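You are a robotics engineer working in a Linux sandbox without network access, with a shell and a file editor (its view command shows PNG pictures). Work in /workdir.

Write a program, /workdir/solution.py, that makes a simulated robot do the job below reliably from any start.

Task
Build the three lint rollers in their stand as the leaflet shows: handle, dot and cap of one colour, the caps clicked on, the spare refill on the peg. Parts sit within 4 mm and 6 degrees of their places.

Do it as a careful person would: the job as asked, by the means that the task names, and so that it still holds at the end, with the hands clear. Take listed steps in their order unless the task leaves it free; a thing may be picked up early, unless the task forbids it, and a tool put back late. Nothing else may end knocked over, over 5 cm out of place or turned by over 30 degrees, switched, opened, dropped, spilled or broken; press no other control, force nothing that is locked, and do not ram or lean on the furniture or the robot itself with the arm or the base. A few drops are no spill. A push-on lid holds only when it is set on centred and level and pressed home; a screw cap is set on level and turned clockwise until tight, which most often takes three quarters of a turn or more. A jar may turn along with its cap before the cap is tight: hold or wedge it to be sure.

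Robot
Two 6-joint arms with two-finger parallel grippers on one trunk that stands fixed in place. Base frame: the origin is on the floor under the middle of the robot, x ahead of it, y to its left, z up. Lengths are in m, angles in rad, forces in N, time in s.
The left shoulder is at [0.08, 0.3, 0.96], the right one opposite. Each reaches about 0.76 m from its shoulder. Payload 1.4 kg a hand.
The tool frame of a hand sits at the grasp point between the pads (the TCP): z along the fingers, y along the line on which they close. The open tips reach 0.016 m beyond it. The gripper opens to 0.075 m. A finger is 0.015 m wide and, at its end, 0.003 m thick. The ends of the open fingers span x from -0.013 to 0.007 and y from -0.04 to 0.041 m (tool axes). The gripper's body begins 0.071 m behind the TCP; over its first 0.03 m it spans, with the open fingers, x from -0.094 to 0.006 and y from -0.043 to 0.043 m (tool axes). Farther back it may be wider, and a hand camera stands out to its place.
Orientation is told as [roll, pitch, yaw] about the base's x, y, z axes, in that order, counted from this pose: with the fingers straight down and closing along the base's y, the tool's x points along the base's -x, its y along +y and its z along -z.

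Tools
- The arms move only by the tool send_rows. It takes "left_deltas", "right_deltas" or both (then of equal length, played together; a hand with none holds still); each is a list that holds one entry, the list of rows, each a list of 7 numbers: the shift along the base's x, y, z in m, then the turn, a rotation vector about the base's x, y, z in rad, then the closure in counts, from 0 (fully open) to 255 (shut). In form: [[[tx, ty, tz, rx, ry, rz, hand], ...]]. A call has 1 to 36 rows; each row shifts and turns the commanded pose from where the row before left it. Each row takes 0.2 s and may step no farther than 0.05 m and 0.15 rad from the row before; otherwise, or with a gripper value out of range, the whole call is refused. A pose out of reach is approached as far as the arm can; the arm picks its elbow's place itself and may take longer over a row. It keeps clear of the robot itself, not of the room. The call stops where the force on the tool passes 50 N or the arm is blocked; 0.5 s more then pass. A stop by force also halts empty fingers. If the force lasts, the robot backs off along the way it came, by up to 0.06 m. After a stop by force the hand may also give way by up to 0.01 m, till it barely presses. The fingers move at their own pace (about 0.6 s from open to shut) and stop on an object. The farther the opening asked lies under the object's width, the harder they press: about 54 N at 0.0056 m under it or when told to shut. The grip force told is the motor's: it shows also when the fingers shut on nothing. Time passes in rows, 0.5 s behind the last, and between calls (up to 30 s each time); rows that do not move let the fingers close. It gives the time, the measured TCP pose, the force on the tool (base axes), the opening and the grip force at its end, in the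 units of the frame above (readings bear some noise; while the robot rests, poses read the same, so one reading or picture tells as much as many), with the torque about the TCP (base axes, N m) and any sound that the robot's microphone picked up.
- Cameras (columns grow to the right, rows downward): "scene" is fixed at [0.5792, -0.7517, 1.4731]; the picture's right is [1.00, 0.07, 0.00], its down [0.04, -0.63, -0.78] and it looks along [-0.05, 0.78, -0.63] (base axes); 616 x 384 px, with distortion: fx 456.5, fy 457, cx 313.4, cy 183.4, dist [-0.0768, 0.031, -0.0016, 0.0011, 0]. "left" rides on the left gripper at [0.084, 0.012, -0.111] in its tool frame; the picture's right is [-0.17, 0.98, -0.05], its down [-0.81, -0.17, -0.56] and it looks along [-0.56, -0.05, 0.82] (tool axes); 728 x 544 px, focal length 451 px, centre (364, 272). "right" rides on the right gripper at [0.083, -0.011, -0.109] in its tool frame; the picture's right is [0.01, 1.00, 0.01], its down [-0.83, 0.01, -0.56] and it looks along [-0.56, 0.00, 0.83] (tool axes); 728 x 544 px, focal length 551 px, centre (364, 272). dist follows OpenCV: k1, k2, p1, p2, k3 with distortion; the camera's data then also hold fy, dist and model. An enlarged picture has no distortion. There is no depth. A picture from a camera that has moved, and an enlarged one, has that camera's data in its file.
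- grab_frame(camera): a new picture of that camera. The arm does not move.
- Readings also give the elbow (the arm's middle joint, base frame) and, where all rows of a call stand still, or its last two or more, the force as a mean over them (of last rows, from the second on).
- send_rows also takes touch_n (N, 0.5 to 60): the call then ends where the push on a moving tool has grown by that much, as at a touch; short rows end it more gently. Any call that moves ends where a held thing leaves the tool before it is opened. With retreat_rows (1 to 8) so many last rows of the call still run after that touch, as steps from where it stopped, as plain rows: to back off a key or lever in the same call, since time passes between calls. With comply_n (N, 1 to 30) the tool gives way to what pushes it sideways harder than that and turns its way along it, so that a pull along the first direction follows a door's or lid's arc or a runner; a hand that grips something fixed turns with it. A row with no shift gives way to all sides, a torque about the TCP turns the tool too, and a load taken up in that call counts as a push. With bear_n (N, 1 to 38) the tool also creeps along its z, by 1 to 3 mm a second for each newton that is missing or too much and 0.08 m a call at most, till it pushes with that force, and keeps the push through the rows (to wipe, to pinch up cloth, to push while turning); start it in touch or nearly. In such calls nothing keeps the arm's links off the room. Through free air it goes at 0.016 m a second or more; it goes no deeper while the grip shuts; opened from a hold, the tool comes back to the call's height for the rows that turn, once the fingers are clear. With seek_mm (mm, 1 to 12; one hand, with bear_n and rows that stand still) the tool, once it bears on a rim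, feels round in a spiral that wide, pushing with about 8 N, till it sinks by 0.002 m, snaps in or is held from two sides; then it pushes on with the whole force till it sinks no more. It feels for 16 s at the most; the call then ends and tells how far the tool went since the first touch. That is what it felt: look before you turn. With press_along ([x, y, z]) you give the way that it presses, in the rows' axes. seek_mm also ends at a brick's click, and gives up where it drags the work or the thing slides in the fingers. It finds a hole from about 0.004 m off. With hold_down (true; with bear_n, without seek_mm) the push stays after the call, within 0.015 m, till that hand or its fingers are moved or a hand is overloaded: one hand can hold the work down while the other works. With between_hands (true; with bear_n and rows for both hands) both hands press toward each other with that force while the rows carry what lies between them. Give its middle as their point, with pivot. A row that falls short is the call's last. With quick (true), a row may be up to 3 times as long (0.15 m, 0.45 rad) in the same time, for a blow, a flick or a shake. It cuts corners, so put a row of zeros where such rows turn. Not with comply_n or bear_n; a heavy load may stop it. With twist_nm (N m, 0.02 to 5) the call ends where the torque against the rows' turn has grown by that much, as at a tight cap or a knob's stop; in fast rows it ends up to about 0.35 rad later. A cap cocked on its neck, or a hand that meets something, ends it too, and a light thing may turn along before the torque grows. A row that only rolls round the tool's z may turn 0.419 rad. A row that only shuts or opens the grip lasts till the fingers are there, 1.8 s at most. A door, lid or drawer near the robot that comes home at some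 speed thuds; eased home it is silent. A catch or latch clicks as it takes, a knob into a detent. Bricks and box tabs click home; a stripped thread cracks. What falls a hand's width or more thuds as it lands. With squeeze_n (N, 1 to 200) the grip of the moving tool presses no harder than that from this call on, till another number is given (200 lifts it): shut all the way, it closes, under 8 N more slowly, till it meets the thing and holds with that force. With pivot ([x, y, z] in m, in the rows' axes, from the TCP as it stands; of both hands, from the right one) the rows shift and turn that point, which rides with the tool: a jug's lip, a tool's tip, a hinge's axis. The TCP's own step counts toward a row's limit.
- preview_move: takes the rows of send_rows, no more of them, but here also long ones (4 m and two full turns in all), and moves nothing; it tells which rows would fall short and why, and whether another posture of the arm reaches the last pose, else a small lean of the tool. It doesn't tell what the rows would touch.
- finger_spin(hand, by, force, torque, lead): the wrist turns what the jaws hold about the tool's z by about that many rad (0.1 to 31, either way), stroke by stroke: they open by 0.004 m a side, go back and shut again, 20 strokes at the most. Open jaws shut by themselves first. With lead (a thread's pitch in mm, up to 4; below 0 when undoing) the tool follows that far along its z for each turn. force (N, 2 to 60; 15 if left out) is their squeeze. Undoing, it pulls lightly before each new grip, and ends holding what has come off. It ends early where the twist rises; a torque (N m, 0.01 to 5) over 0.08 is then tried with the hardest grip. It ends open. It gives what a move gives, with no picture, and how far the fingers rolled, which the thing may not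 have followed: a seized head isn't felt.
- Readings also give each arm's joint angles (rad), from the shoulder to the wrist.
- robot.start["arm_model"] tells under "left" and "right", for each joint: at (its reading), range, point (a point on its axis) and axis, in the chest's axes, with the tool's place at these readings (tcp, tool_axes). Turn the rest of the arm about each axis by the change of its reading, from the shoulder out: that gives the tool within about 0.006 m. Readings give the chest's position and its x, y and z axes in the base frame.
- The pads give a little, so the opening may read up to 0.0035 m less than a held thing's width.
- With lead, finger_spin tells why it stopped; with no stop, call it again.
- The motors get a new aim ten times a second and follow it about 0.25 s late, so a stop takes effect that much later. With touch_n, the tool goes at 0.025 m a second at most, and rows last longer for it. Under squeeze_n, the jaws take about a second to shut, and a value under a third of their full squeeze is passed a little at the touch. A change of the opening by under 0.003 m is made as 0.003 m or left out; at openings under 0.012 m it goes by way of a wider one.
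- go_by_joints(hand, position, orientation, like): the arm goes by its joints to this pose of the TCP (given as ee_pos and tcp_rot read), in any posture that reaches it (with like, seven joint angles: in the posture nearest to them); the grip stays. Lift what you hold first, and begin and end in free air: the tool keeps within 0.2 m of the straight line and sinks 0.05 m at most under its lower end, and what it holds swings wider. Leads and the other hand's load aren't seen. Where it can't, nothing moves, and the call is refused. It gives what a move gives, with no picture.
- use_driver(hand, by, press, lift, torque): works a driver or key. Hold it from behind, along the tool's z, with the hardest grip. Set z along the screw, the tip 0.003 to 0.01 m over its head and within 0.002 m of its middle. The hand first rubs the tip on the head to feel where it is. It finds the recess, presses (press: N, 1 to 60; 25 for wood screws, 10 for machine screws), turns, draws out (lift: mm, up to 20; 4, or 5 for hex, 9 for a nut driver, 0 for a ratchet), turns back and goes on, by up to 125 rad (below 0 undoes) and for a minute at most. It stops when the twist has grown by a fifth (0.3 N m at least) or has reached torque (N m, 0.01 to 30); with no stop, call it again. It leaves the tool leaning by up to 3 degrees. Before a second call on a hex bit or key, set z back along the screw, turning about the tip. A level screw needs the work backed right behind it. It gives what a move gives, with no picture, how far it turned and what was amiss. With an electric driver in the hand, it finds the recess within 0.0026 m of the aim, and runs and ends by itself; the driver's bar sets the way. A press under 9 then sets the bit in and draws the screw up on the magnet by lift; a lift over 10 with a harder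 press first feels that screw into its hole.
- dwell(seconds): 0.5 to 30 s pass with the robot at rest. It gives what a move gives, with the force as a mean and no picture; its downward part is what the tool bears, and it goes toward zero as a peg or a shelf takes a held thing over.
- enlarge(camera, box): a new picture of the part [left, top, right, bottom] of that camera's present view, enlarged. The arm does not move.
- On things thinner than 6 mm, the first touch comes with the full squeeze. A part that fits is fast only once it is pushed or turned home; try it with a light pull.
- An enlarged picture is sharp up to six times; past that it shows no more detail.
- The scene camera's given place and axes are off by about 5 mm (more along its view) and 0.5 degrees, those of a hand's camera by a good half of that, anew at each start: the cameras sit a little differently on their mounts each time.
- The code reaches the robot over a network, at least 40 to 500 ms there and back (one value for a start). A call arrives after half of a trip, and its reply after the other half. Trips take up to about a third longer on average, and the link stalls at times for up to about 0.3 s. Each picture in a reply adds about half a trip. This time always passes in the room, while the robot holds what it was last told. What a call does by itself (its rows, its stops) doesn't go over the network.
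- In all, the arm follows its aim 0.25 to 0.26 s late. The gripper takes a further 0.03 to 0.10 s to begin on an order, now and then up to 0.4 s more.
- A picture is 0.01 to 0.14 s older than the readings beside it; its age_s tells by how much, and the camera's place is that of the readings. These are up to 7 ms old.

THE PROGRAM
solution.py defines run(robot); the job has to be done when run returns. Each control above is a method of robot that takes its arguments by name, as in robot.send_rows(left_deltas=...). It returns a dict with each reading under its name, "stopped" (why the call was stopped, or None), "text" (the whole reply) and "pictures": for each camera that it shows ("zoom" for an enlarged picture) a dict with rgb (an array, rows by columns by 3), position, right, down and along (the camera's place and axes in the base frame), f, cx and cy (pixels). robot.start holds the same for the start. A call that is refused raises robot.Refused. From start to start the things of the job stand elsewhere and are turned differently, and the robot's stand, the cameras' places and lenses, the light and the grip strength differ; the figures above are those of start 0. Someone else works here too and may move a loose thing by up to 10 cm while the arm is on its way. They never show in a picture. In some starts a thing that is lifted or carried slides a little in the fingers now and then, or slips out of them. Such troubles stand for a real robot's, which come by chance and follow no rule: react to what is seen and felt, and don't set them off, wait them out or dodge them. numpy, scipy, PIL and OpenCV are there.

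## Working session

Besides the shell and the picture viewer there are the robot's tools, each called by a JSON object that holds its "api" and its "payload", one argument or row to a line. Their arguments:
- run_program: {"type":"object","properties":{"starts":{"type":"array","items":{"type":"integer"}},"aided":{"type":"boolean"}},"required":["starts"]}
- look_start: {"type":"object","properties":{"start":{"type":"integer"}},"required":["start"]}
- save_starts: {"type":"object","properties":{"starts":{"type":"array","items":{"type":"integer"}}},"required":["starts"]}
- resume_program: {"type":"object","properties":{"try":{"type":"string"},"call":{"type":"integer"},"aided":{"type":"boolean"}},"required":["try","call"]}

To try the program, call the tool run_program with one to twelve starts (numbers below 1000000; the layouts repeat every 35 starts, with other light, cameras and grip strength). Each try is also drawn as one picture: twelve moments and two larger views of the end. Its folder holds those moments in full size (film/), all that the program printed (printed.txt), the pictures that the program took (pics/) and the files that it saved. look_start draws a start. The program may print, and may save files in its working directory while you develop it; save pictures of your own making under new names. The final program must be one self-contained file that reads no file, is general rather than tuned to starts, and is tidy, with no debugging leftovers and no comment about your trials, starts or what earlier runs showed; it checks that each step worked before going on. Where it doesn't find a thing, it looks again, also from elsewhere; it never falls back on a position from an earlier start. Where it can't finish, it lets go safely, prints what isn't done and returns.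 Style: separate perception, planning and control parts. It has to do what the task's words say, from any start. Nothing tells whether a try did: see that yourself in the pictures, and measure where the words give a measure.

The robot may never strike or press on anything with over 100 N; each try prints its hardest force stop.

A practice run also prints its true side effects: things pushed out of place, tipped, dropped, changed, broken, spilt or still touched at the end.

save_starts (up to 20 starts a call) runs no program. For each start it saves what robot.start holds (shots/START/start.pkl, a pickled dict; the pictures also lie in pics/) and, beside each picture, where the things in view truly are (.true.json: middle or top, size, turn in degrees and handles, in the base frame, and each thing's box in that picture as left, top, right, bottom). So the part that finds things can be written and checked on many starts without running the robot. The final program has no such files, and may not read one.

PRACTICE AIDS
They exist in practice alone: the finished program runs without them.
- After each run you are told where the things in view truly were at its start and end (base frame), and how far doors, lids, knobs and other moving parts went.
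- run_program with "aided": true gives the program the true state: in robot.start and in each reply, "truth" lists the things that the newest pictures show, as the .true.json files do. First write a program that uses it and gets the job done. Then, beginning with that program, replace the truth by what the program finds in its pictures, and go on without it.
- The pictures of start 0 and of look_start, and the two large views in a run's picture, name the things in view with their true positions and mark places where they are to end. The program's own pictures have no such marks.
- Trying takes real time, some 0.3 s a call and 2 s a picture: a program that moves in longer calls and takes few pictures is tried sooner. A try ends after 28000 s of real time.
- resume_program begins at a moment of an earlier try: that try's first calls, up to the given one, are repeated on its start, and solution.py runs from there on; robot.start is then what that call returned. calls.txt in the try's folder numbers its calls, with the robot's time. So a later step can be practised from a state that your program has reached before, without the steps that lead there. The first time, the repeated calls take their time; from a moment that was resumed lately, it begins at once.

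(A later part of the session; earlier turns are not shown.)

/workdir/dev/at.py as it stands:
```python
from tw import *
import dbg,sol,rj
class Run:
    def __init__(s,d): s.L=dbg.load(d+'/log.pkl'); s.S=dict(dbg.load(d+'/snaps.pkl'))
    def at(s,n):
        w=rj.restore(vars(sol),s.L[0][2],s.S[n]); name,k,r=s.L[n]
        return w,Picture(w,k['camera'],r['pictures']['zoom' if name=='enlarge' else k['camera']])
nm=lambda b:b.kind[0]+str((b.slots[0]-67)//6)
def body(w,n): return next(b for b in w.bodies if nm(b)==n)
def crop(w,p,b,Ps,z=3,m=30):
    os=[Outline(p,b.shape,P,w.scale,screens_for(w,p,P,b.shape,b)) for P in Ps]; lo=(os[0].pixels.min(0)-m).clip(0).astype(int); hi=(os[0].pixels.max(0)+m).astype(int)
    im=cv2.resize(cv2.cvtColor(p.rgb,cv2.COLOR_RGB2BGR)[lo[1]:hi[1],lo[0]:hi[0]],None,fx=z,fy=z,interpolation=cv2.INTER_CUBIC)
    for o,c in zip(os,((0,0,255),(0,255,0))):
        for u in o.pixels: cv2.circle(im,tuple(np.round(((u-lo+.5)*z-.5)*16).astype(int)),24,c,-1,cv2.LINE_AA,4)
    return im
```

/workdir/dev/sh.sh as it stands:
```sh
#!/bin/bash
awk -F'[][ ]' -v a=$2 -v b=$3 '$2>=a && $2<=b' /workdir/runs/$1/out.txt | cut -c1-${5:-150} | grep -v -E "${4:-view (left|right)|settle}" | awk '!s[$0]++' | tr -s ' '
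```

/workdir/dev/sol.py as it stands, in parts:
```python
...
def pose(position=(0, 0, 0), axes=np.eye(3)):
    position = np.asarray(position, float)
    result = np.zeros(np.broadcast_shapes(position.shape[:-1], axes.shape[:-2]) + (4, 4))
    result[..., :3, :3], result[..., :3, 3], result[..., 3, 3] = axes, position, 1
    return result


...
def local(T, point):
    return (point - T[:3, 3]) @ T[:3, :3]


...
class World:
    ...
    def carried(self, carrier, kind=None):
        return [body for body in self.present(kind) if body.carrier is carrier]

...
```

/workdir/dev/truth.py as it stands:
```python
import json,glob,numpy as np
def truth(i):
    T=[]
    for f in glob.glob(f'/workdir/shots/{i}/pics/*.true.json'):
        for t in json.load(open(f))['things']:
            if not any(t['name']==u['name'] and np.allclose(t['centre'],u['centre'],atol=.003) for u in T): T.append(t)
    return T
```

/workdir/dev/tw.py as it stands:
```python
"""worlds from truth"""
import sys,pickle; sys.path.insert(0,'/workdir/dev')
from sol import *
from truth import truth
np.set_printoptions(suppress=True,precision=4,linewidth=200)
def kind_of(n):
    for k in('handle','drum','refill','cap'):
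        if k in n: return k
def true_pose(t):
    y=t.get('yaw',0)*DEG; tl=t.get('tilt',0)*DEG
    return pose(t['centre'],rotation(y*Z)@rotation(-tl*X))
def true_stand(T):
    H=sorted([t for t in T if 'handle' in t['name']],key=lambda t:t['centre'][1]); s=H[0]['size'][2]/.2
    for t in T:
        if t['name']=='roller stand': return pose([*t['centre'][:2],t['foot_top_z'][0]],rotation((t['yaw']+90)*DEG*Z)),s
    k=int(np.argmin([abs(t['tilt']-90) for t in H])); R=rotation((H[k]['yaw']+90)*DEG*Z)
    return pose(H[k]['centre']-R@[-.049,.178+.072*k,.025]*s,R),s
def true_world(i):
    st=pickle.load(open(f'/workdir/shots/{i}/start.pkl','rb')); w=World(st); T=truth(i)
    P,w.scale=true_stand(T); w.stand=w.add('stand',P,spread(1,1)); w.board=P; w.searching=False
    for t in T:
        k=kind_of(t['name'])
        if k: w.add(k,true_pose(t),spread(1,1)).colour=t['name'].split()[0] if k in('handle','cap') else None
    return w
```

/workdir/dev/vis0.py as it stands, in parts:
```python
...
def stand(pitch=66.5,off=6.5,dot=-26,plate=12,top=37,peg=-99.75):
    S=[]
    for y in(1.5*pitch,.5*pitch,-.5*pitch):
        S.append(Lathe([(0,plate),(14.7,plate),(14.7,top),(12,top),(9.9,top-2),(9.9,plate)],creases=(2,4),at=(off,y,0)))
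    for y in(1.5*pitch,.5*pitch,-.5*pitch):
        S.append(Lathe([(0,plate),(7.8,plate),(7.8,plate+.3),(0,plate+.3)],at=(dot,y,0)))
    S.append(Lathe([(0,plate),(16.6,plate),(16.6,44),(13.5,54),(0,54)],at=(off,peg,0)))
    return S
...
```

```bash
cd /workdir; cat dev/src/d_planning.py
```

```text
# ======================================================================================================
# Planning
# ======================================================================================================

FAR = 0.03  # clearances beyond this do not matter
LEVERS = np.array([0.55, 0.55, 0.45, 0.28, 0.25, 0.15])  # how far each joint moves the hand per radian


class Solids:
    """Things to keep clear of. Each is a box with rounded upright edges and a padding."""

    def __init__(self, items=()):
        self.items = list(items)

    def add(self, frame, half, radius=0.0, padding=0.0):
        extent = abs(frame[:3, :3]) @ (half + radius * (X + Y)) + padding + FAR
        self.items.append((frame, half, radius, padding, frame[:3, 3] - extent, frame[:3, 3] + extent))

    def add_box(self, frame, low, high):
        self.add(frame @ pose(np.add(low, high) / 2), np.subtract(high, low) / 2)

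    def add_hull(self, frame, hull):
        for x, y, bottom, top, radius in hull:
            self.add(frame @ pose((x, y, (bottom + top) / 2)), (top - bottom) / 2 * Z, radius)
        return self

    def add_balls(self, balls):
        for ball in balls:
            self.add(pose(ball[:3]), np.zeros(3), padding=ball[3])
        return self

    def round_ones(self):
        return Solids(item for item in self.items if item[2] > 0)

    def clearance(self, balls):
        """The least gap for each set of balls."""
        flat = np.ascontiguousarray(balls.reshape(-1, 4).T)
        gaps = np.full(flat.shape[1], FAR)
        lows, highs = flat[:3] - flat[3], flat[:3] + flat[3]
        lowest, highest = lows.min(axis=1, initial=np.inf), highs.max(axis=1, initial=-np.inf)
        for frame, half, radius, padding, low, high in self.items:
            if (highest < low).any() or (lowest > high).any():
                continue
            near = np.flatnonzero(((highs > low[:, None]) & (lows < high[:, None])).all(axis=0))
            if len(near):
                out = abs(local(frame, flat[:3, near].T)) - half
                side = length(np.maximum(out[:, :2], 0)) + np.minimum(out[:, :2].max(axis=1), 0) - radius
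                gap = np.hypot(side.clip(0), out[:, 2].clip(0)) + np.maximum(side, out[:, 2]).clip(None, 0)
                gaps[near] = np.minimum(gaps[near], gap - padding - flat[3, near])
        return gaps.reshape(balls.shape[:-1]).min(axis=-1)


# In the board's frame: the handles' rests, and zones round the board in which other things stand.
RESTS = [(-0.049 + along, 0.178 + 0.072 * k, half_width) for k in range(3)
         for along, half_width in ((-0.067, 0.019), (0.083, 0.012))]
KEEP_OUT = [((0.14, -0.07, 0), (0.6, 0.6, 0.1)), ((0.17, -0.07, 0), (0.6, 0.6, 0.35)),
            ((-0.06, 0.40, 0), (0.2, 0.7, 0.09)), ((0.21, -0.4, 0), (0.6, 0, 0.09)),
            ((-0.17, -0.7, 0), (0.2, -0.40, 0.04)), ((0.44, -1, 0), (0.6, 1, 1))]
TRUNK = [((-0.3, -0.45, 0), (0.2, 0.45, 0.89)), ((-0.3, -0.1, 0), (0.06, 0.1, 2))]


def surroundings(world, without=()):
    """Everything that is not in a hand."""
    solids = Solids()
    for low, high in TRUNK:
        solids.add_box(np.eye(4), low, high)
    if world.stand is None:
        lowest = min(arm.tool()[2, 3] for arm in world.arms.values())
        solids.add_box(np.eye(4), (0, -2, 0), (2, 2, min(lowest, TRUNK[0][1][2] + 0.05) - 0.05))
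        return solids
    frame, scale = world.board, world.scale
    solids.add_box(frame, (-1, -2, -0.5), (1, 2, 0.1 if world.searching else -BOARD_THICKNESS))
    solids.add_box(frame, (*BOARD[0] * scale, -0.1), (*BOARD[1] * scale, 0))
    solids.add(world.stand.pose @ pose(PLATE.centre * scale), PLATE.half * scale)
    for x, y, half_width in np.array(RESTS) * scale:
        solids.add_box(frame, (x - 0.005, y - half_width, 0), (x + 0.005, y + half_width, 0.026 * scale))
    for low, high in KEEP_OUT:
        solids.add_box(frame, low, high)
    for body in world.present():
        if body not in without and not isinstance(body.carrier, Arm):
            solids.add_hull(world.place(body), body.shape.hull * scale)
    return solids


def part_balls(hull):
    """Balls that cover a part's cylinders."""
    balls = []
    for _, _, bottom, top, radius in hull:
        if top - bottom > 6 * radius:
            balls.append(np.linspace((0, 0, bottom + radius / 2, radius), (0, 0, top - radius / 2, radius), 7))
        else:
            around = rotation(np.outer(np.arange(8) * np.pi / 4, Z)) @ X * (radius - 0.003)
            for height in np.linspace(bottom + 0.002, top - 0.002, 1 + int((top - bottom) / 0.03 + 0.7)):
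                balls.append(np.c_[around + height * Z, np.full(8, 0.004)])
    return np.concatenate(balls)


def occupied(world, arm, q, opening=None, loaded=True):
    """Balls that fill the arm, its hand and what it holds in these postures."""
    hand = hand_balls(arm.opening if opening is None else opening, arm.bracket)
    for body in world.carried(arm) if loaded else ():
        hand = np.r_[hand, move_balls(body.pose, part_balls(body.shape.hull * world.scale))]
    return arm.balls(q, hand)


def envelope(world, arm, q):
    """A few large balls that contain the same."""
    hand = [(-0.01, 0, -0.015, 0.05), (-0.045, 0, -0.075, 0.072), (-0.044, 0, -0.16, 0.05),
            (*arm.bracket[:3, 3], 0.04)]
    hand += [(*body.pose[:3, 3], body.shape.reach) for body in world.carried(arm)]
    return arm.balls(q, np.array(hand)).reshape(-1, 4)


def strain(arm, q):
    """A cost that grows toward the joints' ends, the straight elbow and the wrist's singular posture."""
    kinematics = arm.kinematics
    low, high = kinematics.low + [0, 0, 0, 0, 0.15, 0], kinematics.high - [0, 0, 0.3, 0, 0.15, 0]
    low[2] = kinematics.straight + 0.25
    room = np.nan_to_num(np.minimum(q - low, high - q))
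    cost = 2 * np.exp(-room.clip(0) / 0.12).sum(axis=-1) + 2 * np.exp(-room[..., 2].clip(0) / 0.25)
    return np.where(room.min(axis=-1) > 0.05, cost, np.inf)


def tightness(clearance):
    """A cost that grows as a gap closes."""
    return np.where(clearance > -0.003, 6 * np.maximum(1 - clearance / 0.012, 0) ** 3, np.inf)


@dataclass
class Grip:
    """A way to hold a part, whichever way round its axis the hand comes."""
    tool: np.ndarray  # in the part's frame
    width: float
    cost: float = 0.0
    gap: float = 0.008  # between each open finger and the part
    sink: float = 0.0  # how much lower the hand goes at last, to touch down on the part
    margin: float = 0.0015  # that the open hand has to keep from the part


def grips_for(kind, scale):
    """Each grip has the part's axis cross a point of the pads at some height and pitch (lengths in mm)."""
    grips, full_width = [], 2 * SHAPES[kind].radius / MM
    for pitch in np.arange(-180, 180, 3 if kind in ("handle", "cap") else 6) * DEG:
        if kind == "handle":  # by its rod, or else by its grip
            choices = [((-2, 0, 5), height, 7.3, height / 80) for height in (15, 26, 42, 62)]
            choices += [((-1, 0, 8), height, width, 3) for height, width in ((-30, 21.6), (-47, 23.4), (-80, 19))]
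        elif kind == "cap" and np.sin(pitch) > 0.33:  # by its knob, with the tips on its disc
            choices = [((0, 0, 16 - tip), tip * np.sin(pitch) + 6 * abs(np.cos(pitch)) - 2, 24, cost, 0.005, 0.005)
                       for tip, cost in ((8, 0), (5, 2))]
        elif kind == "cap":  # from its underside, by the rim
            choices = [((0, 0, 11), -6.3, full_width, 1)] if np.sin(pitch) < -0.6 else []
        else:
            awkward = min((pitch - 0.6) ** 2, 1)
            choices = [((-2, 0, 4), height, full_width, awkward + (height < 20) / 4) for height in (32, 14, -14, -32)]
        for crossing, height, width, *traits in choices:
            tool = pose(height * scale * MM * Z, hand_axes(0.0, pitch)) @ pose(-np.array(crossing) * MM)
            grips.append(Grip(tool, width * scale * MM, *traits))
    return grips


@dataclass
class Station:
    """A place where a part is taken or let go."""
    pose: np.ndarray
    height: float  # how far the hand has to rise to be free
    releases: tuple = (0.0,)  # heights at which the part may be let go
    either_end: bool = False
    pressed: bool = False
    in_air: bool = False


def resting_station(body, place, either_end=False):
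    if abs(place[2, 2]) < 0.7:
        level = unit(np.cross(Z, place[:3, 2]))
        return Station(pose(place[:3, 3], np.c_[np.cross(level, place[:3, 2]), level, place[:3, 2]]), 0.06)
    return Station(place, min(0.035 + 1.6 * body.shape.top, 0.11), either_end=either_end)


@dataclass(eq=False)
class Seat:
    """Where one part belongs. Lengths are in mm at the kit's nominal size."""
    name: str
    kind: str
    middle: np.ndarray  # of the seated part, in the frame of the stand or of its handle
    travel: float  # from the first touch till it is home
    dot: int = None  # whose colour the part has to have
    handle: "Seat" = None
    after: "Seat" = None
    part: Body = None
    tried: bool = False
    done: bool = False

    def base(self, world):
        return self.handle.part if self.handle else world.stand

    def place(self, world):
        return world.place(self.base(world)) @ pose(self.middle * MM * world.scale)

    def entry(self, world):
        """How high over its place the part first touches."""
        return self.travel * MM * world.scale

    def mouth(self, world):
        """Where the part's lower end is then."""
        return (self.place(world) @ (0, 0, self.entry(world) - SHAPES[self.kind].top * world.scale, 1))[:3]

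    def offset(self, world, body):
        """From where the part's lower end belongs to where it is, in the seat's axes."""
        place = invert(self.place(world)) @ world.place(body)
        return place[:3, 3] + (Z - place[:3, 2] * np.sign(place[2, 2])) * body.shape.top * world.scale

    def holds(self, world, body, beside=0.004, above=0.003):
        """Whether the part is down on the seat."""
        offset = self.offset(world, body)
        return length(offset[:2]) < beside and offset[2] < above

    def station(self, world):
        if self.kind == "handle":
            return Station(self.place(world), 0.13, (0.002, 0.01))
        if self.kind == "cap":
            return Station(self.place(world), 0.035, pressed=True)
        releases = (0.002, 0.012, 0.025, 0.045) if self.handle else (0.002, 0.012, 0.025)
        return Station(self.place(world), self.entry(world) + 0.022, releases, either_end=True)


def leaflet_steps():
    """The seats in the order in which the leaflet fills them."""
    handles, drums, refills, caps = [], [], [], []
    for dot, where in enumerate(("left", "middle", "right")):
        floor = SOCKETS[dot] + PLATE_TOP * Z
        handle = Seat(f"the {where} handle", "handle", floor + 100 * Z, SOCKET_TOP - PLATE_TOP, dot)
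        handles.append(handle)
        drums.append(Seat(f"the {where} drum", "drum", (FLANGE_TOP + 48) * Z, 100 - FLANGE_TOP, None, handle, handle))
        refills.append(Seat(f"the {where} refill", "refill", (FLANGE_TOP + 48) * Z, 96, None, handle, drums[-1]))
        caps.append(Seat(f"the {where} cap", "cap", (107.7 - CAP_DEPTH) * Z, CAP_DEPTH, dot, handle, refills[-1]))
    spare = Seat("the spare refill", "refill", PEG + (PLATE_TOP + 48) * Z, PEG_TOP - PLATE_TOP)
    return handles + drums + refills + caps + [spare]


@dataclass
class Stroke:
    """How the hand comes down to a station and goes up again."""
    cost: float
    station: Station = None
    part: np.ndarray = None  # the station's pose, spun and turned over as the hand has the part
    up: np.ndarray = None
    release: float = 0.0
    opening: float = FULL_OPENING
    postures: np.ndarray = None  # from the lowest to the highest

    def part_at(self, place):
        """The part's planned pose, brought to a place that has been measured since."""
        axis = place[:3, 2] * np.sign(place[:3, 2] @ self.part[:3, 2])
        return aligned(pose(place[:3, 3], self.part[:3, :3]), axis)


SPINS = pose(axes=rotation(np.outer(np.arange(0, 360, 7.5) * DEG, Z)))
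FINGER_GAPS = {np.inf: 0.0, 0.004: 2.5}  # limits on a grip's gap, and the cost of each


def plan_strokes(world, arm, body, grips, station, solids):
    """For each grip, the best stroke at the station."""
    if not grips:
        return []
    parts = station.pose @ (np.r_[SPINS, END_OVER_END @ SPINS] if station.either_end else SPINS)
    tools = parts @ np.array([grip.tool for grip in grips])[:, None]
    ups = -tools[..., :3, 2] if station.in_air else unit(Z - tools[..., :3, 1] * tools[..., 2:3, 1])
    leans = (1 - ups[..., 2]) * (not station.in_air)
    levels = np.r_[station.releases, np.linspace(station.releases[-1], station.height, 4)[1:]]
    fine_levels = np.arange(station.releases[-1], station.height, 0.01)
    usable = (leans < 0.2) & np.isfinite(strain(arm, arm.solve(tools)))
    itself, neighbours = Solids().add_hull(station.pose, body.shape.hull * world.scale), solids.round_ones()
    strokes = [Stroke(np.inf)] * len(grips)
    for index, (gap, gap_cost) in itertools.product(np.flatnonzero(usable.any(axis=1)), FINGER_GAPS.items()):
        if strokes[index].cost < gap_cost:
            continue
        opening = grips[index].width + 2 * min(gap, grips[index].gap)
        part, tool, up, lean = (values[usable[index]] for values in (parts, tools[index], ups[index], leans[index]))
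        line = shifted(tool[:, None], levels[:, None] * up[:, None])
        q = np.nan_to_num(arm.solve(line))
        balls = occupied(world, arm, q, opening, loaded=False)
        pinch = move_balls(line, np.r_[jaw_balls(grips[index].width - 0.004), THROAT_BALLS])
        room = np.minimum(solids.clearance(balls), neighbours.clearance(pinch) - 0.002)
        costs = gap_cost + strain(arm, q) + tightness(room)
        rising = move_balls(shifted(tool[:, None], fine_levels[:, None] * up[:, None]), jaw_balls(opening))
        costs[itself.clearance(balls) < grips[index].margin] = np.inf
        costs[itself.clearance(rising).min(axis=1) < grips[index].margin] = np.inf
        costs = np.maximum.accumulate(costs[:, ::-1], axis=1)[:, ::-1][:, :len(station.releases)]
        costs += np.square(station.releases) / 0.025 ** 2
        costs += (10 * lean + 0.3 * (q[:, 0, 4] - np.pi / 2) ** 2 + 0.1 * q[:, 0, 5] ** 2)[:, None]
        for posture in arm.shunned:
            costs += 2 * np.exp(-(length((q[:, :1] - posture) * LEVERS) / 0.08) ** 2)
        if station.pressed:
            costs += 4 * length(tool[:, None, :2, 2]) ** 4
        best, release = np.unravel_index(costs.argmin(), costs.shape)
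        if costs[best, release] < strokes[index].cost:
            strokes[index] = Stroke(costs[best, release], station, part[best], up[best], station.releases[release],
                                    opening, q[best])
    return strokes


@dataclass
class Carry:
    """One arm takes a part, unless it holds it already, and lets it go elsewhere."""
    cost: float
    body: Body = None
    arm: Arm = None
    grip: Grip = None
    take: Stroke = None
    put: Stroke = None


def plan_takes(world, body, station, arms, solids):
    """All the ways to begin a carry at the station, or with the part in hand if there is no station."""
    if station is None:
        return [Carry(0.0, body, body.carrier, Grip(invert(body.pose), body.carrier.opening, margin=-0.004))]
    grips = grips_for(body.kind, world.scale)
    return [Carry(grip.cost + take.cost, body, arm, grip, take) for arm in arms
            for grip, take in zip(grips, plan_strokes(world, arm, body, grips, station, solids)) if take.cost < np.inf]


def plan_carry(world, body, takes, goal, solids):
    """The cheapest way to end one of these carries at the goal. Those that begin cheaply are tried first."""
    best = Carry(np.inf)
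    for (low, high), arm in itertools.product(itertools.pairwise((0, 1, 2, 4, np.inf)), world.arms.values()):
        begun = [carry for carry in takes if carry.arm is arm and low <= carry.cost < min(high, best.cost)]
        for carry, put in zip(begun, plan_strokes(world, arm, body, [carry.grip for carry in begun], goal, solids)):
            if carry.cost + put.cost < best.cost:
                best = replace(carry, cost=carry.cost + put.cost, put=put)
    return best


def plan_takeover(world, body, station, goal, giver, posture):
    solids = surroundings(world, [body]).add_balls(occupied(world, giver, posture, 0.03, loaded=False))
    takes = plan_takes(world, body, station, [world.other(giver)], solids)
    return plan_carry(world, body, takes, goal, surroundings(world, [body]))


def between_arms(world):
    return np.mean([arm.kinematics.points[1] for arm in world.arms.values()], axis=0) + (0.35, 0, 0.09)


def free_spots(world, body, solids):
    """Stations on the board where the part can be stood, those between the arms first."""
    grid = np.mgrid[tuple(slice(low + 0.035, high - 0.035, 0.01) for low, high in BOARD.T * world.scale)]
    spots = transform(world.board, np.pad(grid.reshape(2, -1).T, ((0, 0), (0, 1))))
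    spots[:, 2] = world.support_height(spots)
    ring = np.r_[rotation(np.outer(np.arange(12) * np.pi / 6, Z)) @ X * 0.04, [np.zeros(3)]] + 0.015 * Z
    spots = spots[solids.clearance(np.pad(spots[:, None] + ring, ((0, 0), (0, 0), (0, 1)))) > 0.011]
    while len(spots) and body.kind != "handle":
        spot = spots[length(spots - between_arms(world)).argmin()]
        spots = spots[length(spots - spot) > 0.07]
        yield resting_station(body, pose(spot + body.shape.top * world.scale * Z), body.kind != "cap")


def passing_places(world):
    """Stations in the air where a part can go from hand to hand."""
    for tilt, ahead in itertools.product((0, 45, -45, 90, -90, 135, -135, 180), (0.05, 0.12)):
        yield Station(pose(between_arms(world) + ahead * X, rotation(tilt * DEG * X)), 0.06, in_air=True)


REGRIP_COST = 3.0
GOOD_ENOUGH = 5.5


def plan_route(world, body, goal, regrip=True, ignored=()):
    """The first carry of the cheapest way to the goal, straight or with one change of grip."""
    solids = surroundings(world, [body, *ignored])
    held = isinstance(body.carrier, Arm)
    source = None if held else resting_station(body, world.place(body))
    arms = [body.carrier] if held else world.arms.values()
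    takes = plan_takes(world, body, source, arms, solids)
    best = plan_carry(world, body, takes, goal, solids)
    spots = itertools.islice(free_spots(world, body, solids), 10)
    for station in itertools.chain(spots, passing_places(world)) if regrip else ():
        if best.cost < GOOD_ENOUGH:
            break
        first = plan_carry(world, body, takes, station, solids)
        first.cost += REGRIP_COST + station.in_air * (1 if body.kind == "handle" else 3)
        if first.cost < best.cost:
            if station.in_air:
                first.cost += plan_takeover(world, body, station, goal, first.arm, first.put.postures[0]).cost
            else:
                retakes = plan_takes(world, body, station, world.arms.values(), solids)
                first.cost += plan_carry(world, body, retakes, goal, solids).cost
            best = min(best, first, key=lambda carry: carry.cost)
    return best


def plan_clearing(world, body, goal):
    """The route that the part would have but for its neighbours, and a carry that takes one of these away."""
    others = [other for other in world.carried(None) if other not in (body, world.stand)]
    route, best = plan_route(world, body, goal, ignored=others), Carry(np.inf)
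    for other in others if route.arm else ():
        swept = np.array([occupied(world, route.arm, route.take.postures, opening)
                          for opening in (route.take.opening, route.grip.width)])
        if Solids().add_hull(other.pose, other.shape.hull * world.scale).clearance(swept).min() < 0.007:
            solids = surroundings(world, [other])
            takes = plan_takes(world, other, resting_station(other, other.pose), world.arms.values(), solids)
            spots = [spot for spot in free_spots(world, other, solids) if length((spot.pose - body.pose)[:3, 3]) > 0.24]
            best = min([best] + [plan_carry(world, other, takes, spot, solids) for spot in spots[:5]],
                       key=lambda carry: carry.cost)
    return route, best


def plan_parking(world, body, origin):
    """A carry that puts the held part down on a free spot, or else where it came from."""
    solids = surroundings(world, [body])
    takes = plan_takes(world, body, None, [body.carrier], solids)
    spots = itertools.islice(free_spots(world, body, solids), 20)
    carries = [plan_carry(world, body, takes, spot, solids) for spot in (*spots, origin)]
    return min(carries, key=lambda carry: carry.cost + REGRIP_COST * (carry is carries[-1]))


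def plan_fetching(world, body):
    """A carry that brings the part forward, if it would be hard to take once the rollers stand."""
    solids, source = surroundings(world, [body]), resting_station(body, body.pose)
    rollers = np.array([(x, y, 0, 222, 23) for x, y, _ in SOCKETS]) * MM * world.scale
    now, later = (plan_takes(world, body, source, world.arms.values(), each)
                  for each in (solids, Solids(solids.items).add_hull(world.stand.pose, rollers)))
    worthwhile = [take for take in now if all(take.cost + REGRIP_COST < other.cost for other in later)]
    spots = itertools.islice(free_spots(world, body, solids), 10)
    carries = [plan_carry(world, body, worthwhile, spot, solids) for spot in spots
               if local(world.board, spot.pose[:3, 3])[0] < -0.05]
    return min(carries, key=lambda carry: carry.cost, default=Carry(np.inf))


def plan_next(world, parts, goal):
    """The carry to do next so that one of these parts gets to the goal."""
    best = min((plan_route(world, part, goal, regrip=False) for part in parts), key=lambda carry: carry.cost)
    if best.cost > GOOD_ENOUGH:
        best = min((plan_route(world, part, goal) for part in parts), key=lambda carry: carry.cost)
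    for part in parts:
        if part.carrier is None and (best.arm is None or best.take.cost > REGRIP_COST):
            route, clearing = plan_clearing(world, part, goal)
            if route.cost + clearing.cost + REGRIP_COST / 2 < best.cost:
                return clearing
    if best.arm is None:  # lying parts roll aside when a finger comes between them
        lying = [part for part in world.carried(None) if abs(part.pose[2, 2]) < 0.5]
        best = min((plan_route(world, part, goal, ignored=lying) for part in parts), key=lambda carry: carry.cost)
    return best


def plan_path(world, arm, goal):
    """Postures that lead to the goal with as wide a berth as can be had; None if there is no way."""
    paths = (search_path(world, arm, goal, berth, flare) for berth, flare in ((0.025, 0.25), (0.02, 0.1), (0.009, 0.1)))
    return next(filter(None, paths), None)


def search_path(world, arm, goal, berth, flare):
    """Trees grow at random from both ends till they meet; then detours are cut.

    From a tight end, the gap has to widen by the flare for each metre till it is as wide as the berth.
    """
    other = world.other(arm)
    hazards = surroundings(world), Solids().add_balls(occupied(world, other, other.joints) + [0, 0, 0, 0.014])
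    ends = np.array([arm.joints, goal])
    end_gaps = np.array([[solids.clearance(occupied(world, arm, ends))] for solids in hazards])
    random = np.random.default_rng(0)

    def advance(a, b):
        """The farthest free posture on the way from a to b, and whether that is b."""
        q = np.linspace(a, b, 2 + int(length((b - a) * LEVERS) / 0.012))
        needed = end_gaps - 0.3 * abs(end_gaps) - 0.002 + flare * length((q[:, None] - ends) * LEVERS)
        balls = occupied(world, arm, q)
        gaps = np.array([solids.clearance(balls) for solids in hazards])
        blocked = np.flatnonzero((gaps < needed.min(axis=2).clip(None, berth)).any(axis=0))
        return (q[max(blocked[0] - 2, 0)], False) if len(blocked) else (b, True)

    def extend(tree, target):
        branch = min(tree, key=lambda path: length((path[-1] - target) * LEVERS))
        tip, reached = advance(branch[-1], target)
        tree.append(branch + [tip])
        return reached

    trees = [[[q]] for q in ends]
    met = extend(trees[0], goal)
    for turn in range(600):
        if met:
            break
        root, share = ends[turn % 2], random.random() ** 2
        raised = shifted(arm.tool(root + share * (ends[1 - turn % 2] - root)), random.normal((-0.02, 0, 0.08), 0.04))
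        target = arm.solve(raised) + random.normal(0, 0.4, 6) * turn / 600
        if np.isfinite(strain(arm, target)):
            extend(trees[turn % 2], target)
            met = extend(trees[1 - turn % 2], trees[turn % 2][-1][-1])
    if not met:
        return None
    nodes, path = trees[0][-1][1:] + trees[1][-1][::-1], [arm.joints]
    while nodes:
        farthest = next((k for k in reversed(range(len(nodes))) if advance(path[-1], nodes[k])[1]), 0)
        path, nodes = path + [nodes[farthest]], nodes[farthest + 1:]
    return path[1:]


def plan_rest(world, arm, reserved=()):
    """A posture drawn back and raised at the arm's own side, swung outward as far as the other arm needs."""
    other, shoulder = world.other(arm), arm.kinematics.points[1]
    swings = np.sign(shoulder[1]) * np.array([0, 0.3, 0.6, 0.9])
    q = arm.solve(pose(shoulder + rotation(np.outer(swings, Z)) @ (0.27, 0, 0.13), hand_axes(swings, 1.0)))
    needed = Solids().add_balls(envelope(world, other, np.array([other.joints, *reserved])))
    return q[needed.clearance(occupied(world, arm, q)).argmax()]


CLEAR_OF_FINGERS = 0.18  # how far from a picture's middle a target is best seen


def plan_view(world, arm, target, turn, elevation, distance, roll=0.0, reserved=()):
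    """A posture whose camera sees the target freely, as nearly as can be from the wished direction."""
    other, towards = world.other(arm), target - arm.kinematics.points[0]
    grid = np.meshgrid(np.arange(-120, 121, 12) * DEG, np.arange(10, 90, 10) * DEG, distance * np.array([0.75, 1, 1.3]),
                       (-0.12, 0, 0.2))
    headings, elevations, distances, nods = (values.ravel() for values in grid)
    eyes = target - distances[:, None] * hand_axes(headings, elevations)[..., 2]
    cameras = pose(eyes, hand_axes(headings, elevations + nods - CLEAR_OF_FINGERS) @ rotation((np.pi / 2 + roll) * Z))
    q = arm.solve(cameras @ invert(arm.mount))
    costs = (strain(arm, q) + 3 * (elevations - elevation) ** 2 + 6 * np.log(distances / distance) ** 2 + 8 * nods ** 2
             + 0.5 * length((q - arm.joints) * LEVERS))
    costs += 2 * wrapped(headings - np.arctan2(towards[1], towards[0]) - turn) ** 2
    order = np.argsort(costs)[:np.isfinite(costs).sum()]
    postures = np.array([other.joints, *reserved])
    free = surroundings(world).add_balls(envelope(world, other, postures)).clearance(occupied(world, arm, q[order]))
    sight = np.linspace(eyes[order], target + 0.04 * unit(eyes[order] - target), 25, axis=1)
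    screens = surroundings(world).add_balls(occupied(world, other, postures[-1], loaded=False))
    seen = screens.clearance(np.pad(sight, ((0, 0), (0, 0), (0, 1)))) > 0.008
    ranking = np.where(free > 0.025, costs[order] + 5 * ~seen, np.inf)
    return q[order[ranking.argmin()]] if np.isfinite(ranking).any() else None
```

```bash
cd /workdir; dev/sh.sh 026_start114 352 392 "" 190; cat dev/np.py; cat dev/feas.py
```

```text
[352 1111s] pic right r1 r4 c11 err [0.2 0.4]
[352 1111s] offset [ 2. -0.7 1. ] sunk 5.9
[353 1115s] press 6 [-2.5 0.6 -1.6] F [0.7, -0.5, 5.3]
[353 1115s] offset [-0.7 -0.3 -1.6] sunk 8.5
[354 1118s] press 12 [-4.2 1.3 -4.4] F [-4.1, 2.7, 10.1]
[354 1118s] offset [-2.7 0.3 -4.4] sunk 11.3
[355 1120s] press 18 [-5.2 1.7 -7.6] F [0.2, -0.9, 19.2]
[355 1120s] offset [-4. 0.7 -7.6] sunk 14.5
[356 1123s] !! None snap
[356 1123s] press 23 [ -6.6 2.8 -11.6] F [-2.5, 1.7, 19.3]
[356 1123s] offset [ -5.7 1.8 -11.6] sunk 18.5
[357 1127s] press 0 [-2.7 0.6 0.1] F [4.5, -2.9, 0.8]
[358 1128s] offset [ 0.1 -0.3 0.3] sunk 6.6
[359 1131s] slide [-0.4 -0.6 0.4] F [1.5, -1.0, 0.3]
[360 1131s] pic right r1 r2 r4 c11
[360 1131s] offset [ 0.3 0. -0.4] sunk 7.3
[360 1131s] DONE the left cap
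[360 1131s] FILL the middle cap
[360 1131s] plan c12 right cost 3.1 take 0.5 put 2.6 pitch 48 h 14 rel 0.0 GOAL
[362 1142s] travel right 2 [-2.7 -1.9 -1.4]
[364 1142s] pic scene s0 h7 h8 h9 r1 r2 r4 c10
[364 1142s] pic right h7 c12
[364 1142s] grasp 
[365 1146s] slide [1.1 0.9 2.1] F [-2.9, -0.5, 0.2]
[366 1146s] pic right c12
[368 1154s] slide [-0.2 -0.1 -2.1] F [-2.1, -0.6, -0.5]
[369 1154s] pic right s0 MISS c12:0.33
[370 1158s] slide [-1.8 1. -4.2] F [4.3, 0.6, -1.2]
[370 1158s] PRINT the middle cap: the cap is not seen between the fingers
[370 1158s] is_there c12
[371 1164s] travel right 2 [-0. 0.5 -0.9]
[372 1164s] pic right s0 h7 h8 h9 r1 r2 r4 MISS c12:0.13
[373 1172s] travel left 1 [ 0.6 -0.3 2.8]
[374 1176s] travel right 1 [-0. -0. -1.6]
[375 1176s] pic right s0 h7 r1 r2 r4 MISS c12:0.11
[376 1184s] travel right 2 [0.9 0.5 3.8]
[377 1184s] pic right s0 h7 h8 r1 r2 r4 c11 MISS c12:0.17
[377 1184s] PRINT the middle cap: no longer in place: cap
[377 1184s] search 
[378 1191s] travel right 1 [ 0.2 -0.8 -1.8]
[379 1196s] travel right 1 [-0.4 -0.1 0.8]
[380 1196s] pic right s0 h7 h8 r1 r2 c10
[381 1201s] travel right 1 [-0.2 0.7 -2.4]
[382 1201s] pic right s0 h7 h9 r1 r2 r4 c10 c11
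[383 1207s] travel right 1 [-0.3 -0. 2.8]
[384 1207s] pic right s0 h9 r1 r2 r4 c11
[385 1213s] travel right 1 [ 0.5 -1.2 -1.7]
[386 1213s] pic scene s0 h7 h8 h9 r1 r2 r4 c10 c11
[386 1213s] found s0[ 0.541 -0.054 0.755] r3[ 0.432 -0.365 0.802] c10[ 0.437 -0.021 0.762] c14[ 0.616 -0.061 0.763] missing [] scale 0.987
[386 1213s] plan NONE
[386 1213s] PRINT the middle cap: no way was found to bring its part there
[386 1213s] FAILED the middle cap
[386 1213s] FILL the right cap
[386 1213s] plan c10 right cost 3.1 take 0.9 put 2.2 pitch 57 h 15 rel 0.0 GOAL
[389 1232s] travel right 2 [-0.9 0.2 -0.1]
[391 1232s] pic scene s0 h7 h8 h9 r1 r4 c14
[391 1232s] pic right s0 h7 h8 r2 r4 c10 c14
[391 1232s] grasp 
[392 1237s] slide [1.4 0.6 1.3] F [1.7, 1.1, 0.1]
"""replan at the first 'plan NONE' of runs"""
from at import *
from feas import desc
import re,time
for d in sys.argv[1:]:
    t=open(d+'/out.txt').read(); m=re.search(r'\[(\d+) \d+s\] PRINT (.*): no way',t); n=int(m.group(1))
    st=pickle.load(open(d+'/log.pkl','rb'))[2]; w=rj.restore(vars(sol),st,dict(dbg.load(d+'/snaps.pkl'))[-n]); seats=leaflet_steps()
    for s in seats[:3]: s.part=next((h for h in w.carried(w.stand,'handle') if abs(h.pose[1,3]-s.middle[1]*MM)<.02),None)
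    seat=next(s for s in seats if s.name==m.group(2)); b=max(w.carried(None,seat.kind),key=lambda b:b.slots[0]); g=seat.station(w); t0=time.time()
    c=plan_next(w,[b],g); print(d[-8:],seat.name,b.pose[:3,3],local(w.board,b.pose[:3,3]),b.pose[:3,2].round(2),desc(c,g) if c.arm else None,round(c.cost,1),c.arm and c.grip.tool[2,3].round(3),round(time.time()-t0))
"""plans a whole job in truth worlds"""
from tw import *
import time
def pit(T): return np.degrees(np.arctan2(-T[2,2],-T[2,0]))
def desc(c,g): return f"{c.body.kind[0]}{c.arm.side[0].upper()}{pit(c.put.part@c.grip.tool):.0f}/{c.take.cost+c.grip.cost:.1f}+{c.put.cost:.1f}"+('' if c.put.station is g else 'AIR' if c.put.station.in_air else 'TAB')
def job(w,show=3.):
    out=[]
    for a in w.arms.values(): a.joints=plan_rest(w,a)
    for b in w.carried(None):
        if b.kind not in('stand','handle'):
            c=plan_fetching(w,b)
            if c.arm: out.append('FETCH'+desc(c,None)); w.put(b,c.put.part,spread(1,1))
    for seat in leaflet_steps():
        col=('orange','teal','blue')[seat.dot] if seat.dot is not None else None
        for _ in range(5):
            P=[b for b in w.present(seat.kind) if b.carrier is None and b.colour==col]; g=seat.station(w); c=plan_next(w,P,g)
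            if not c.arm: out.append(seat.kind+'NONE'); b=P[0]; break
            b=c.body
            if c.put.station is not g or max(c.take.cost+c.grip.cost,c.put.cost)>show: out.append(desc(c,g))
            if c.put.station is g or c.put.station.in_air: break
            w.put(b,c.put.part,spread(1,1))
        else: out.append('LOOP'); b=P[0]
        w.put(b,pose(seat.middle*MM*w.scale),spread(1,1),seat.base(w)); seat.part=b
    return out
if __name__=='__main__':
  for i in map(int,sys.argv[1:]):
    t0=time.time(); out=job(true_world(i)); print(i,f'{time.time()-t0:.0f}s',' '.join(out),flush=True)
```

```bash
cd /workdir/dev; export OMP_NUM_THREADS=1 OPENBLAS_NUM_THREADS=1; cat tw.py; cat > pos.py <<'E'
from tw import *
for i in range(20):
    w=true_world(i); o=[]
    for b in w.carried(None):
        if b.kind in('cap','drum','refill'):
            p=local(w.board,b.pose[:3,3])
            if p[0]>-0.05: o.append(f"{b.kind[0]}({p[0]*100:.0f},{p[1]*100:.0f})")
    print(i,w.stand.pose[:2,3].round(2),' '.join(o))
E
python3 pos.py; grep -h "no longer in place" ../runs/0{15,17,18,21,22,23,26}_*/{out,printed}.txt 2>/dev/null | sed 's/.*no longer/no longer/' | sort | uniq -c
```

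```text
"""worlds from truth"""
import sys,pickle; sys.path.insert(0,'/workdir/dev')
from sol import *
from truth import truth
np.set_printoptions(suppress=True,precision=4,linewidth=200)
def kind_of(n):
    for k in('handle','drum','refill','cap'):
        if k in n: return k
def true_pose(t):
    y=t.get('yaw',0)*DEG; tl=t.get('tilt',0)*DEG
    return pose(t['centre'],rotation(y*Z)@rotation(-tl*X))
def true_stand(T):
    H=sorted([t for t in T if 'handle' in t['name']],key=lambda t:t['centre'][1]); s=H[0]['size'][2]/.2
    for t in T:
        if t['name']=='roller stand': return pose([*t['centre'][:2],t['foot_top_z'][0]],rotation((t['yaw']+90)*DEG*Z)),s
    k=int(np.argmin([abs(t['tilt']-90) for t in H])); R=rotation((H[k]['yaw']+90)*DEG*Z)
    return pose(H[k]['centre']-R@[-.049,.178+.072*k,.025]*s,R),s
def true_world(i):
    st=pickle.load(open(f'/workdir/shots/{i}/start.pkl','rb')); w=World(st); T=truth(i)
    P,w.scale=true_stand(T); w.stand=w.add('stand',P,spread(1,1)); w.board=P; w.searching=False
    for t in T:
        k=kind_of(t['name'])
        if k: w.add(k,true_pose(t),spread(1,1)).colour=t['name'].split()[0] if k in('handle','cap') else None
    return w
0 [0.57 0.03] d(-3,-20) d(14,-22) r(-1,-28) r(11,-31)
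1 [ 0.57 -0.17] d(-2,-21) r(-3,-33) d(9,-24) r(-0,-28) r(11,-27)
2 [ 0.48 -0.07] d(18,-20) r(14,-32) r(-2,-29) r(7,-29) c(11,-5)
3 [0.61 0.06] d(5,-28) r(0,-31) d(-4,-25) r(12,-29) c(8,-9)
4 [ 0.56 -0.11] d(10,-35) d(-3,-24) d(7,-25) r(-1,-31) r(7,-32)
5 [ 0.53 -0.11] d(2,-31) d(14,-24) r(6,-24) r(9,-32) c(10,-5)
6 [ 0.53 -0.01] d(2,-28) r(-2,-34) d(10,-25) r(3,-20) d(-5,-27) r(12,-30)
7 [ 0.59 -0.08] d(14,-21) r(-5,-32) d(3,-17) r(6,-28) c(8,-10)
8 [ 0.47 -0.  ] d(3,-34) r(7,-17) d(9,-25) r(2,-24) c(10,-3)
9 [ 0.55 -0.05] d(9,-23) d(20,-19) r(1,-23) r(4,-30) c(8,-7)
10 [ 0.6  -0.11] d(4,-17) d(14,-35) r(1,-31) r(14,-21) c(12,-8)
11 [0.47 0.  ] r(4,-35) r(14,-24) d(3,-20) r(-2,-32)
12 [ 0.57 -0.1 ] d(8,-28) r(-2,-19) r(2,-26) r(-3,-35) c(8,-4)
13 [ 0.54 -0.04] d(-2,-34) d(2,-21) r(14,-22) r(11,-28) c(12,-12)
14 [ 0.48 -0.03] r(-5,-34) r(-0,-25) r(8,-34) c(10,-4)
15 [ 0.56 -0.01] d(1,-34) d(14,-27) d(7,-33) r(-1,-23) c(14,-15)
16 [ 0.58 -0.11] r(10,-22) r(-3,-18) d(3,-18) r(1,-27)
17 [ 0.56 -0.07] d(18,-31) r(-4,-33) r(4,-25) r(20,-27) c(11,-10)
18 [ 0.49 -0.02] d(14,-36) d(-1,-31) r(14,-20)
19 [ 0.57 -0.12] d(11,-23) d(12,-32) r(2,-32) r(5,-21)
      2 no longer in place: cap
      2 no longer in place: stand
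```

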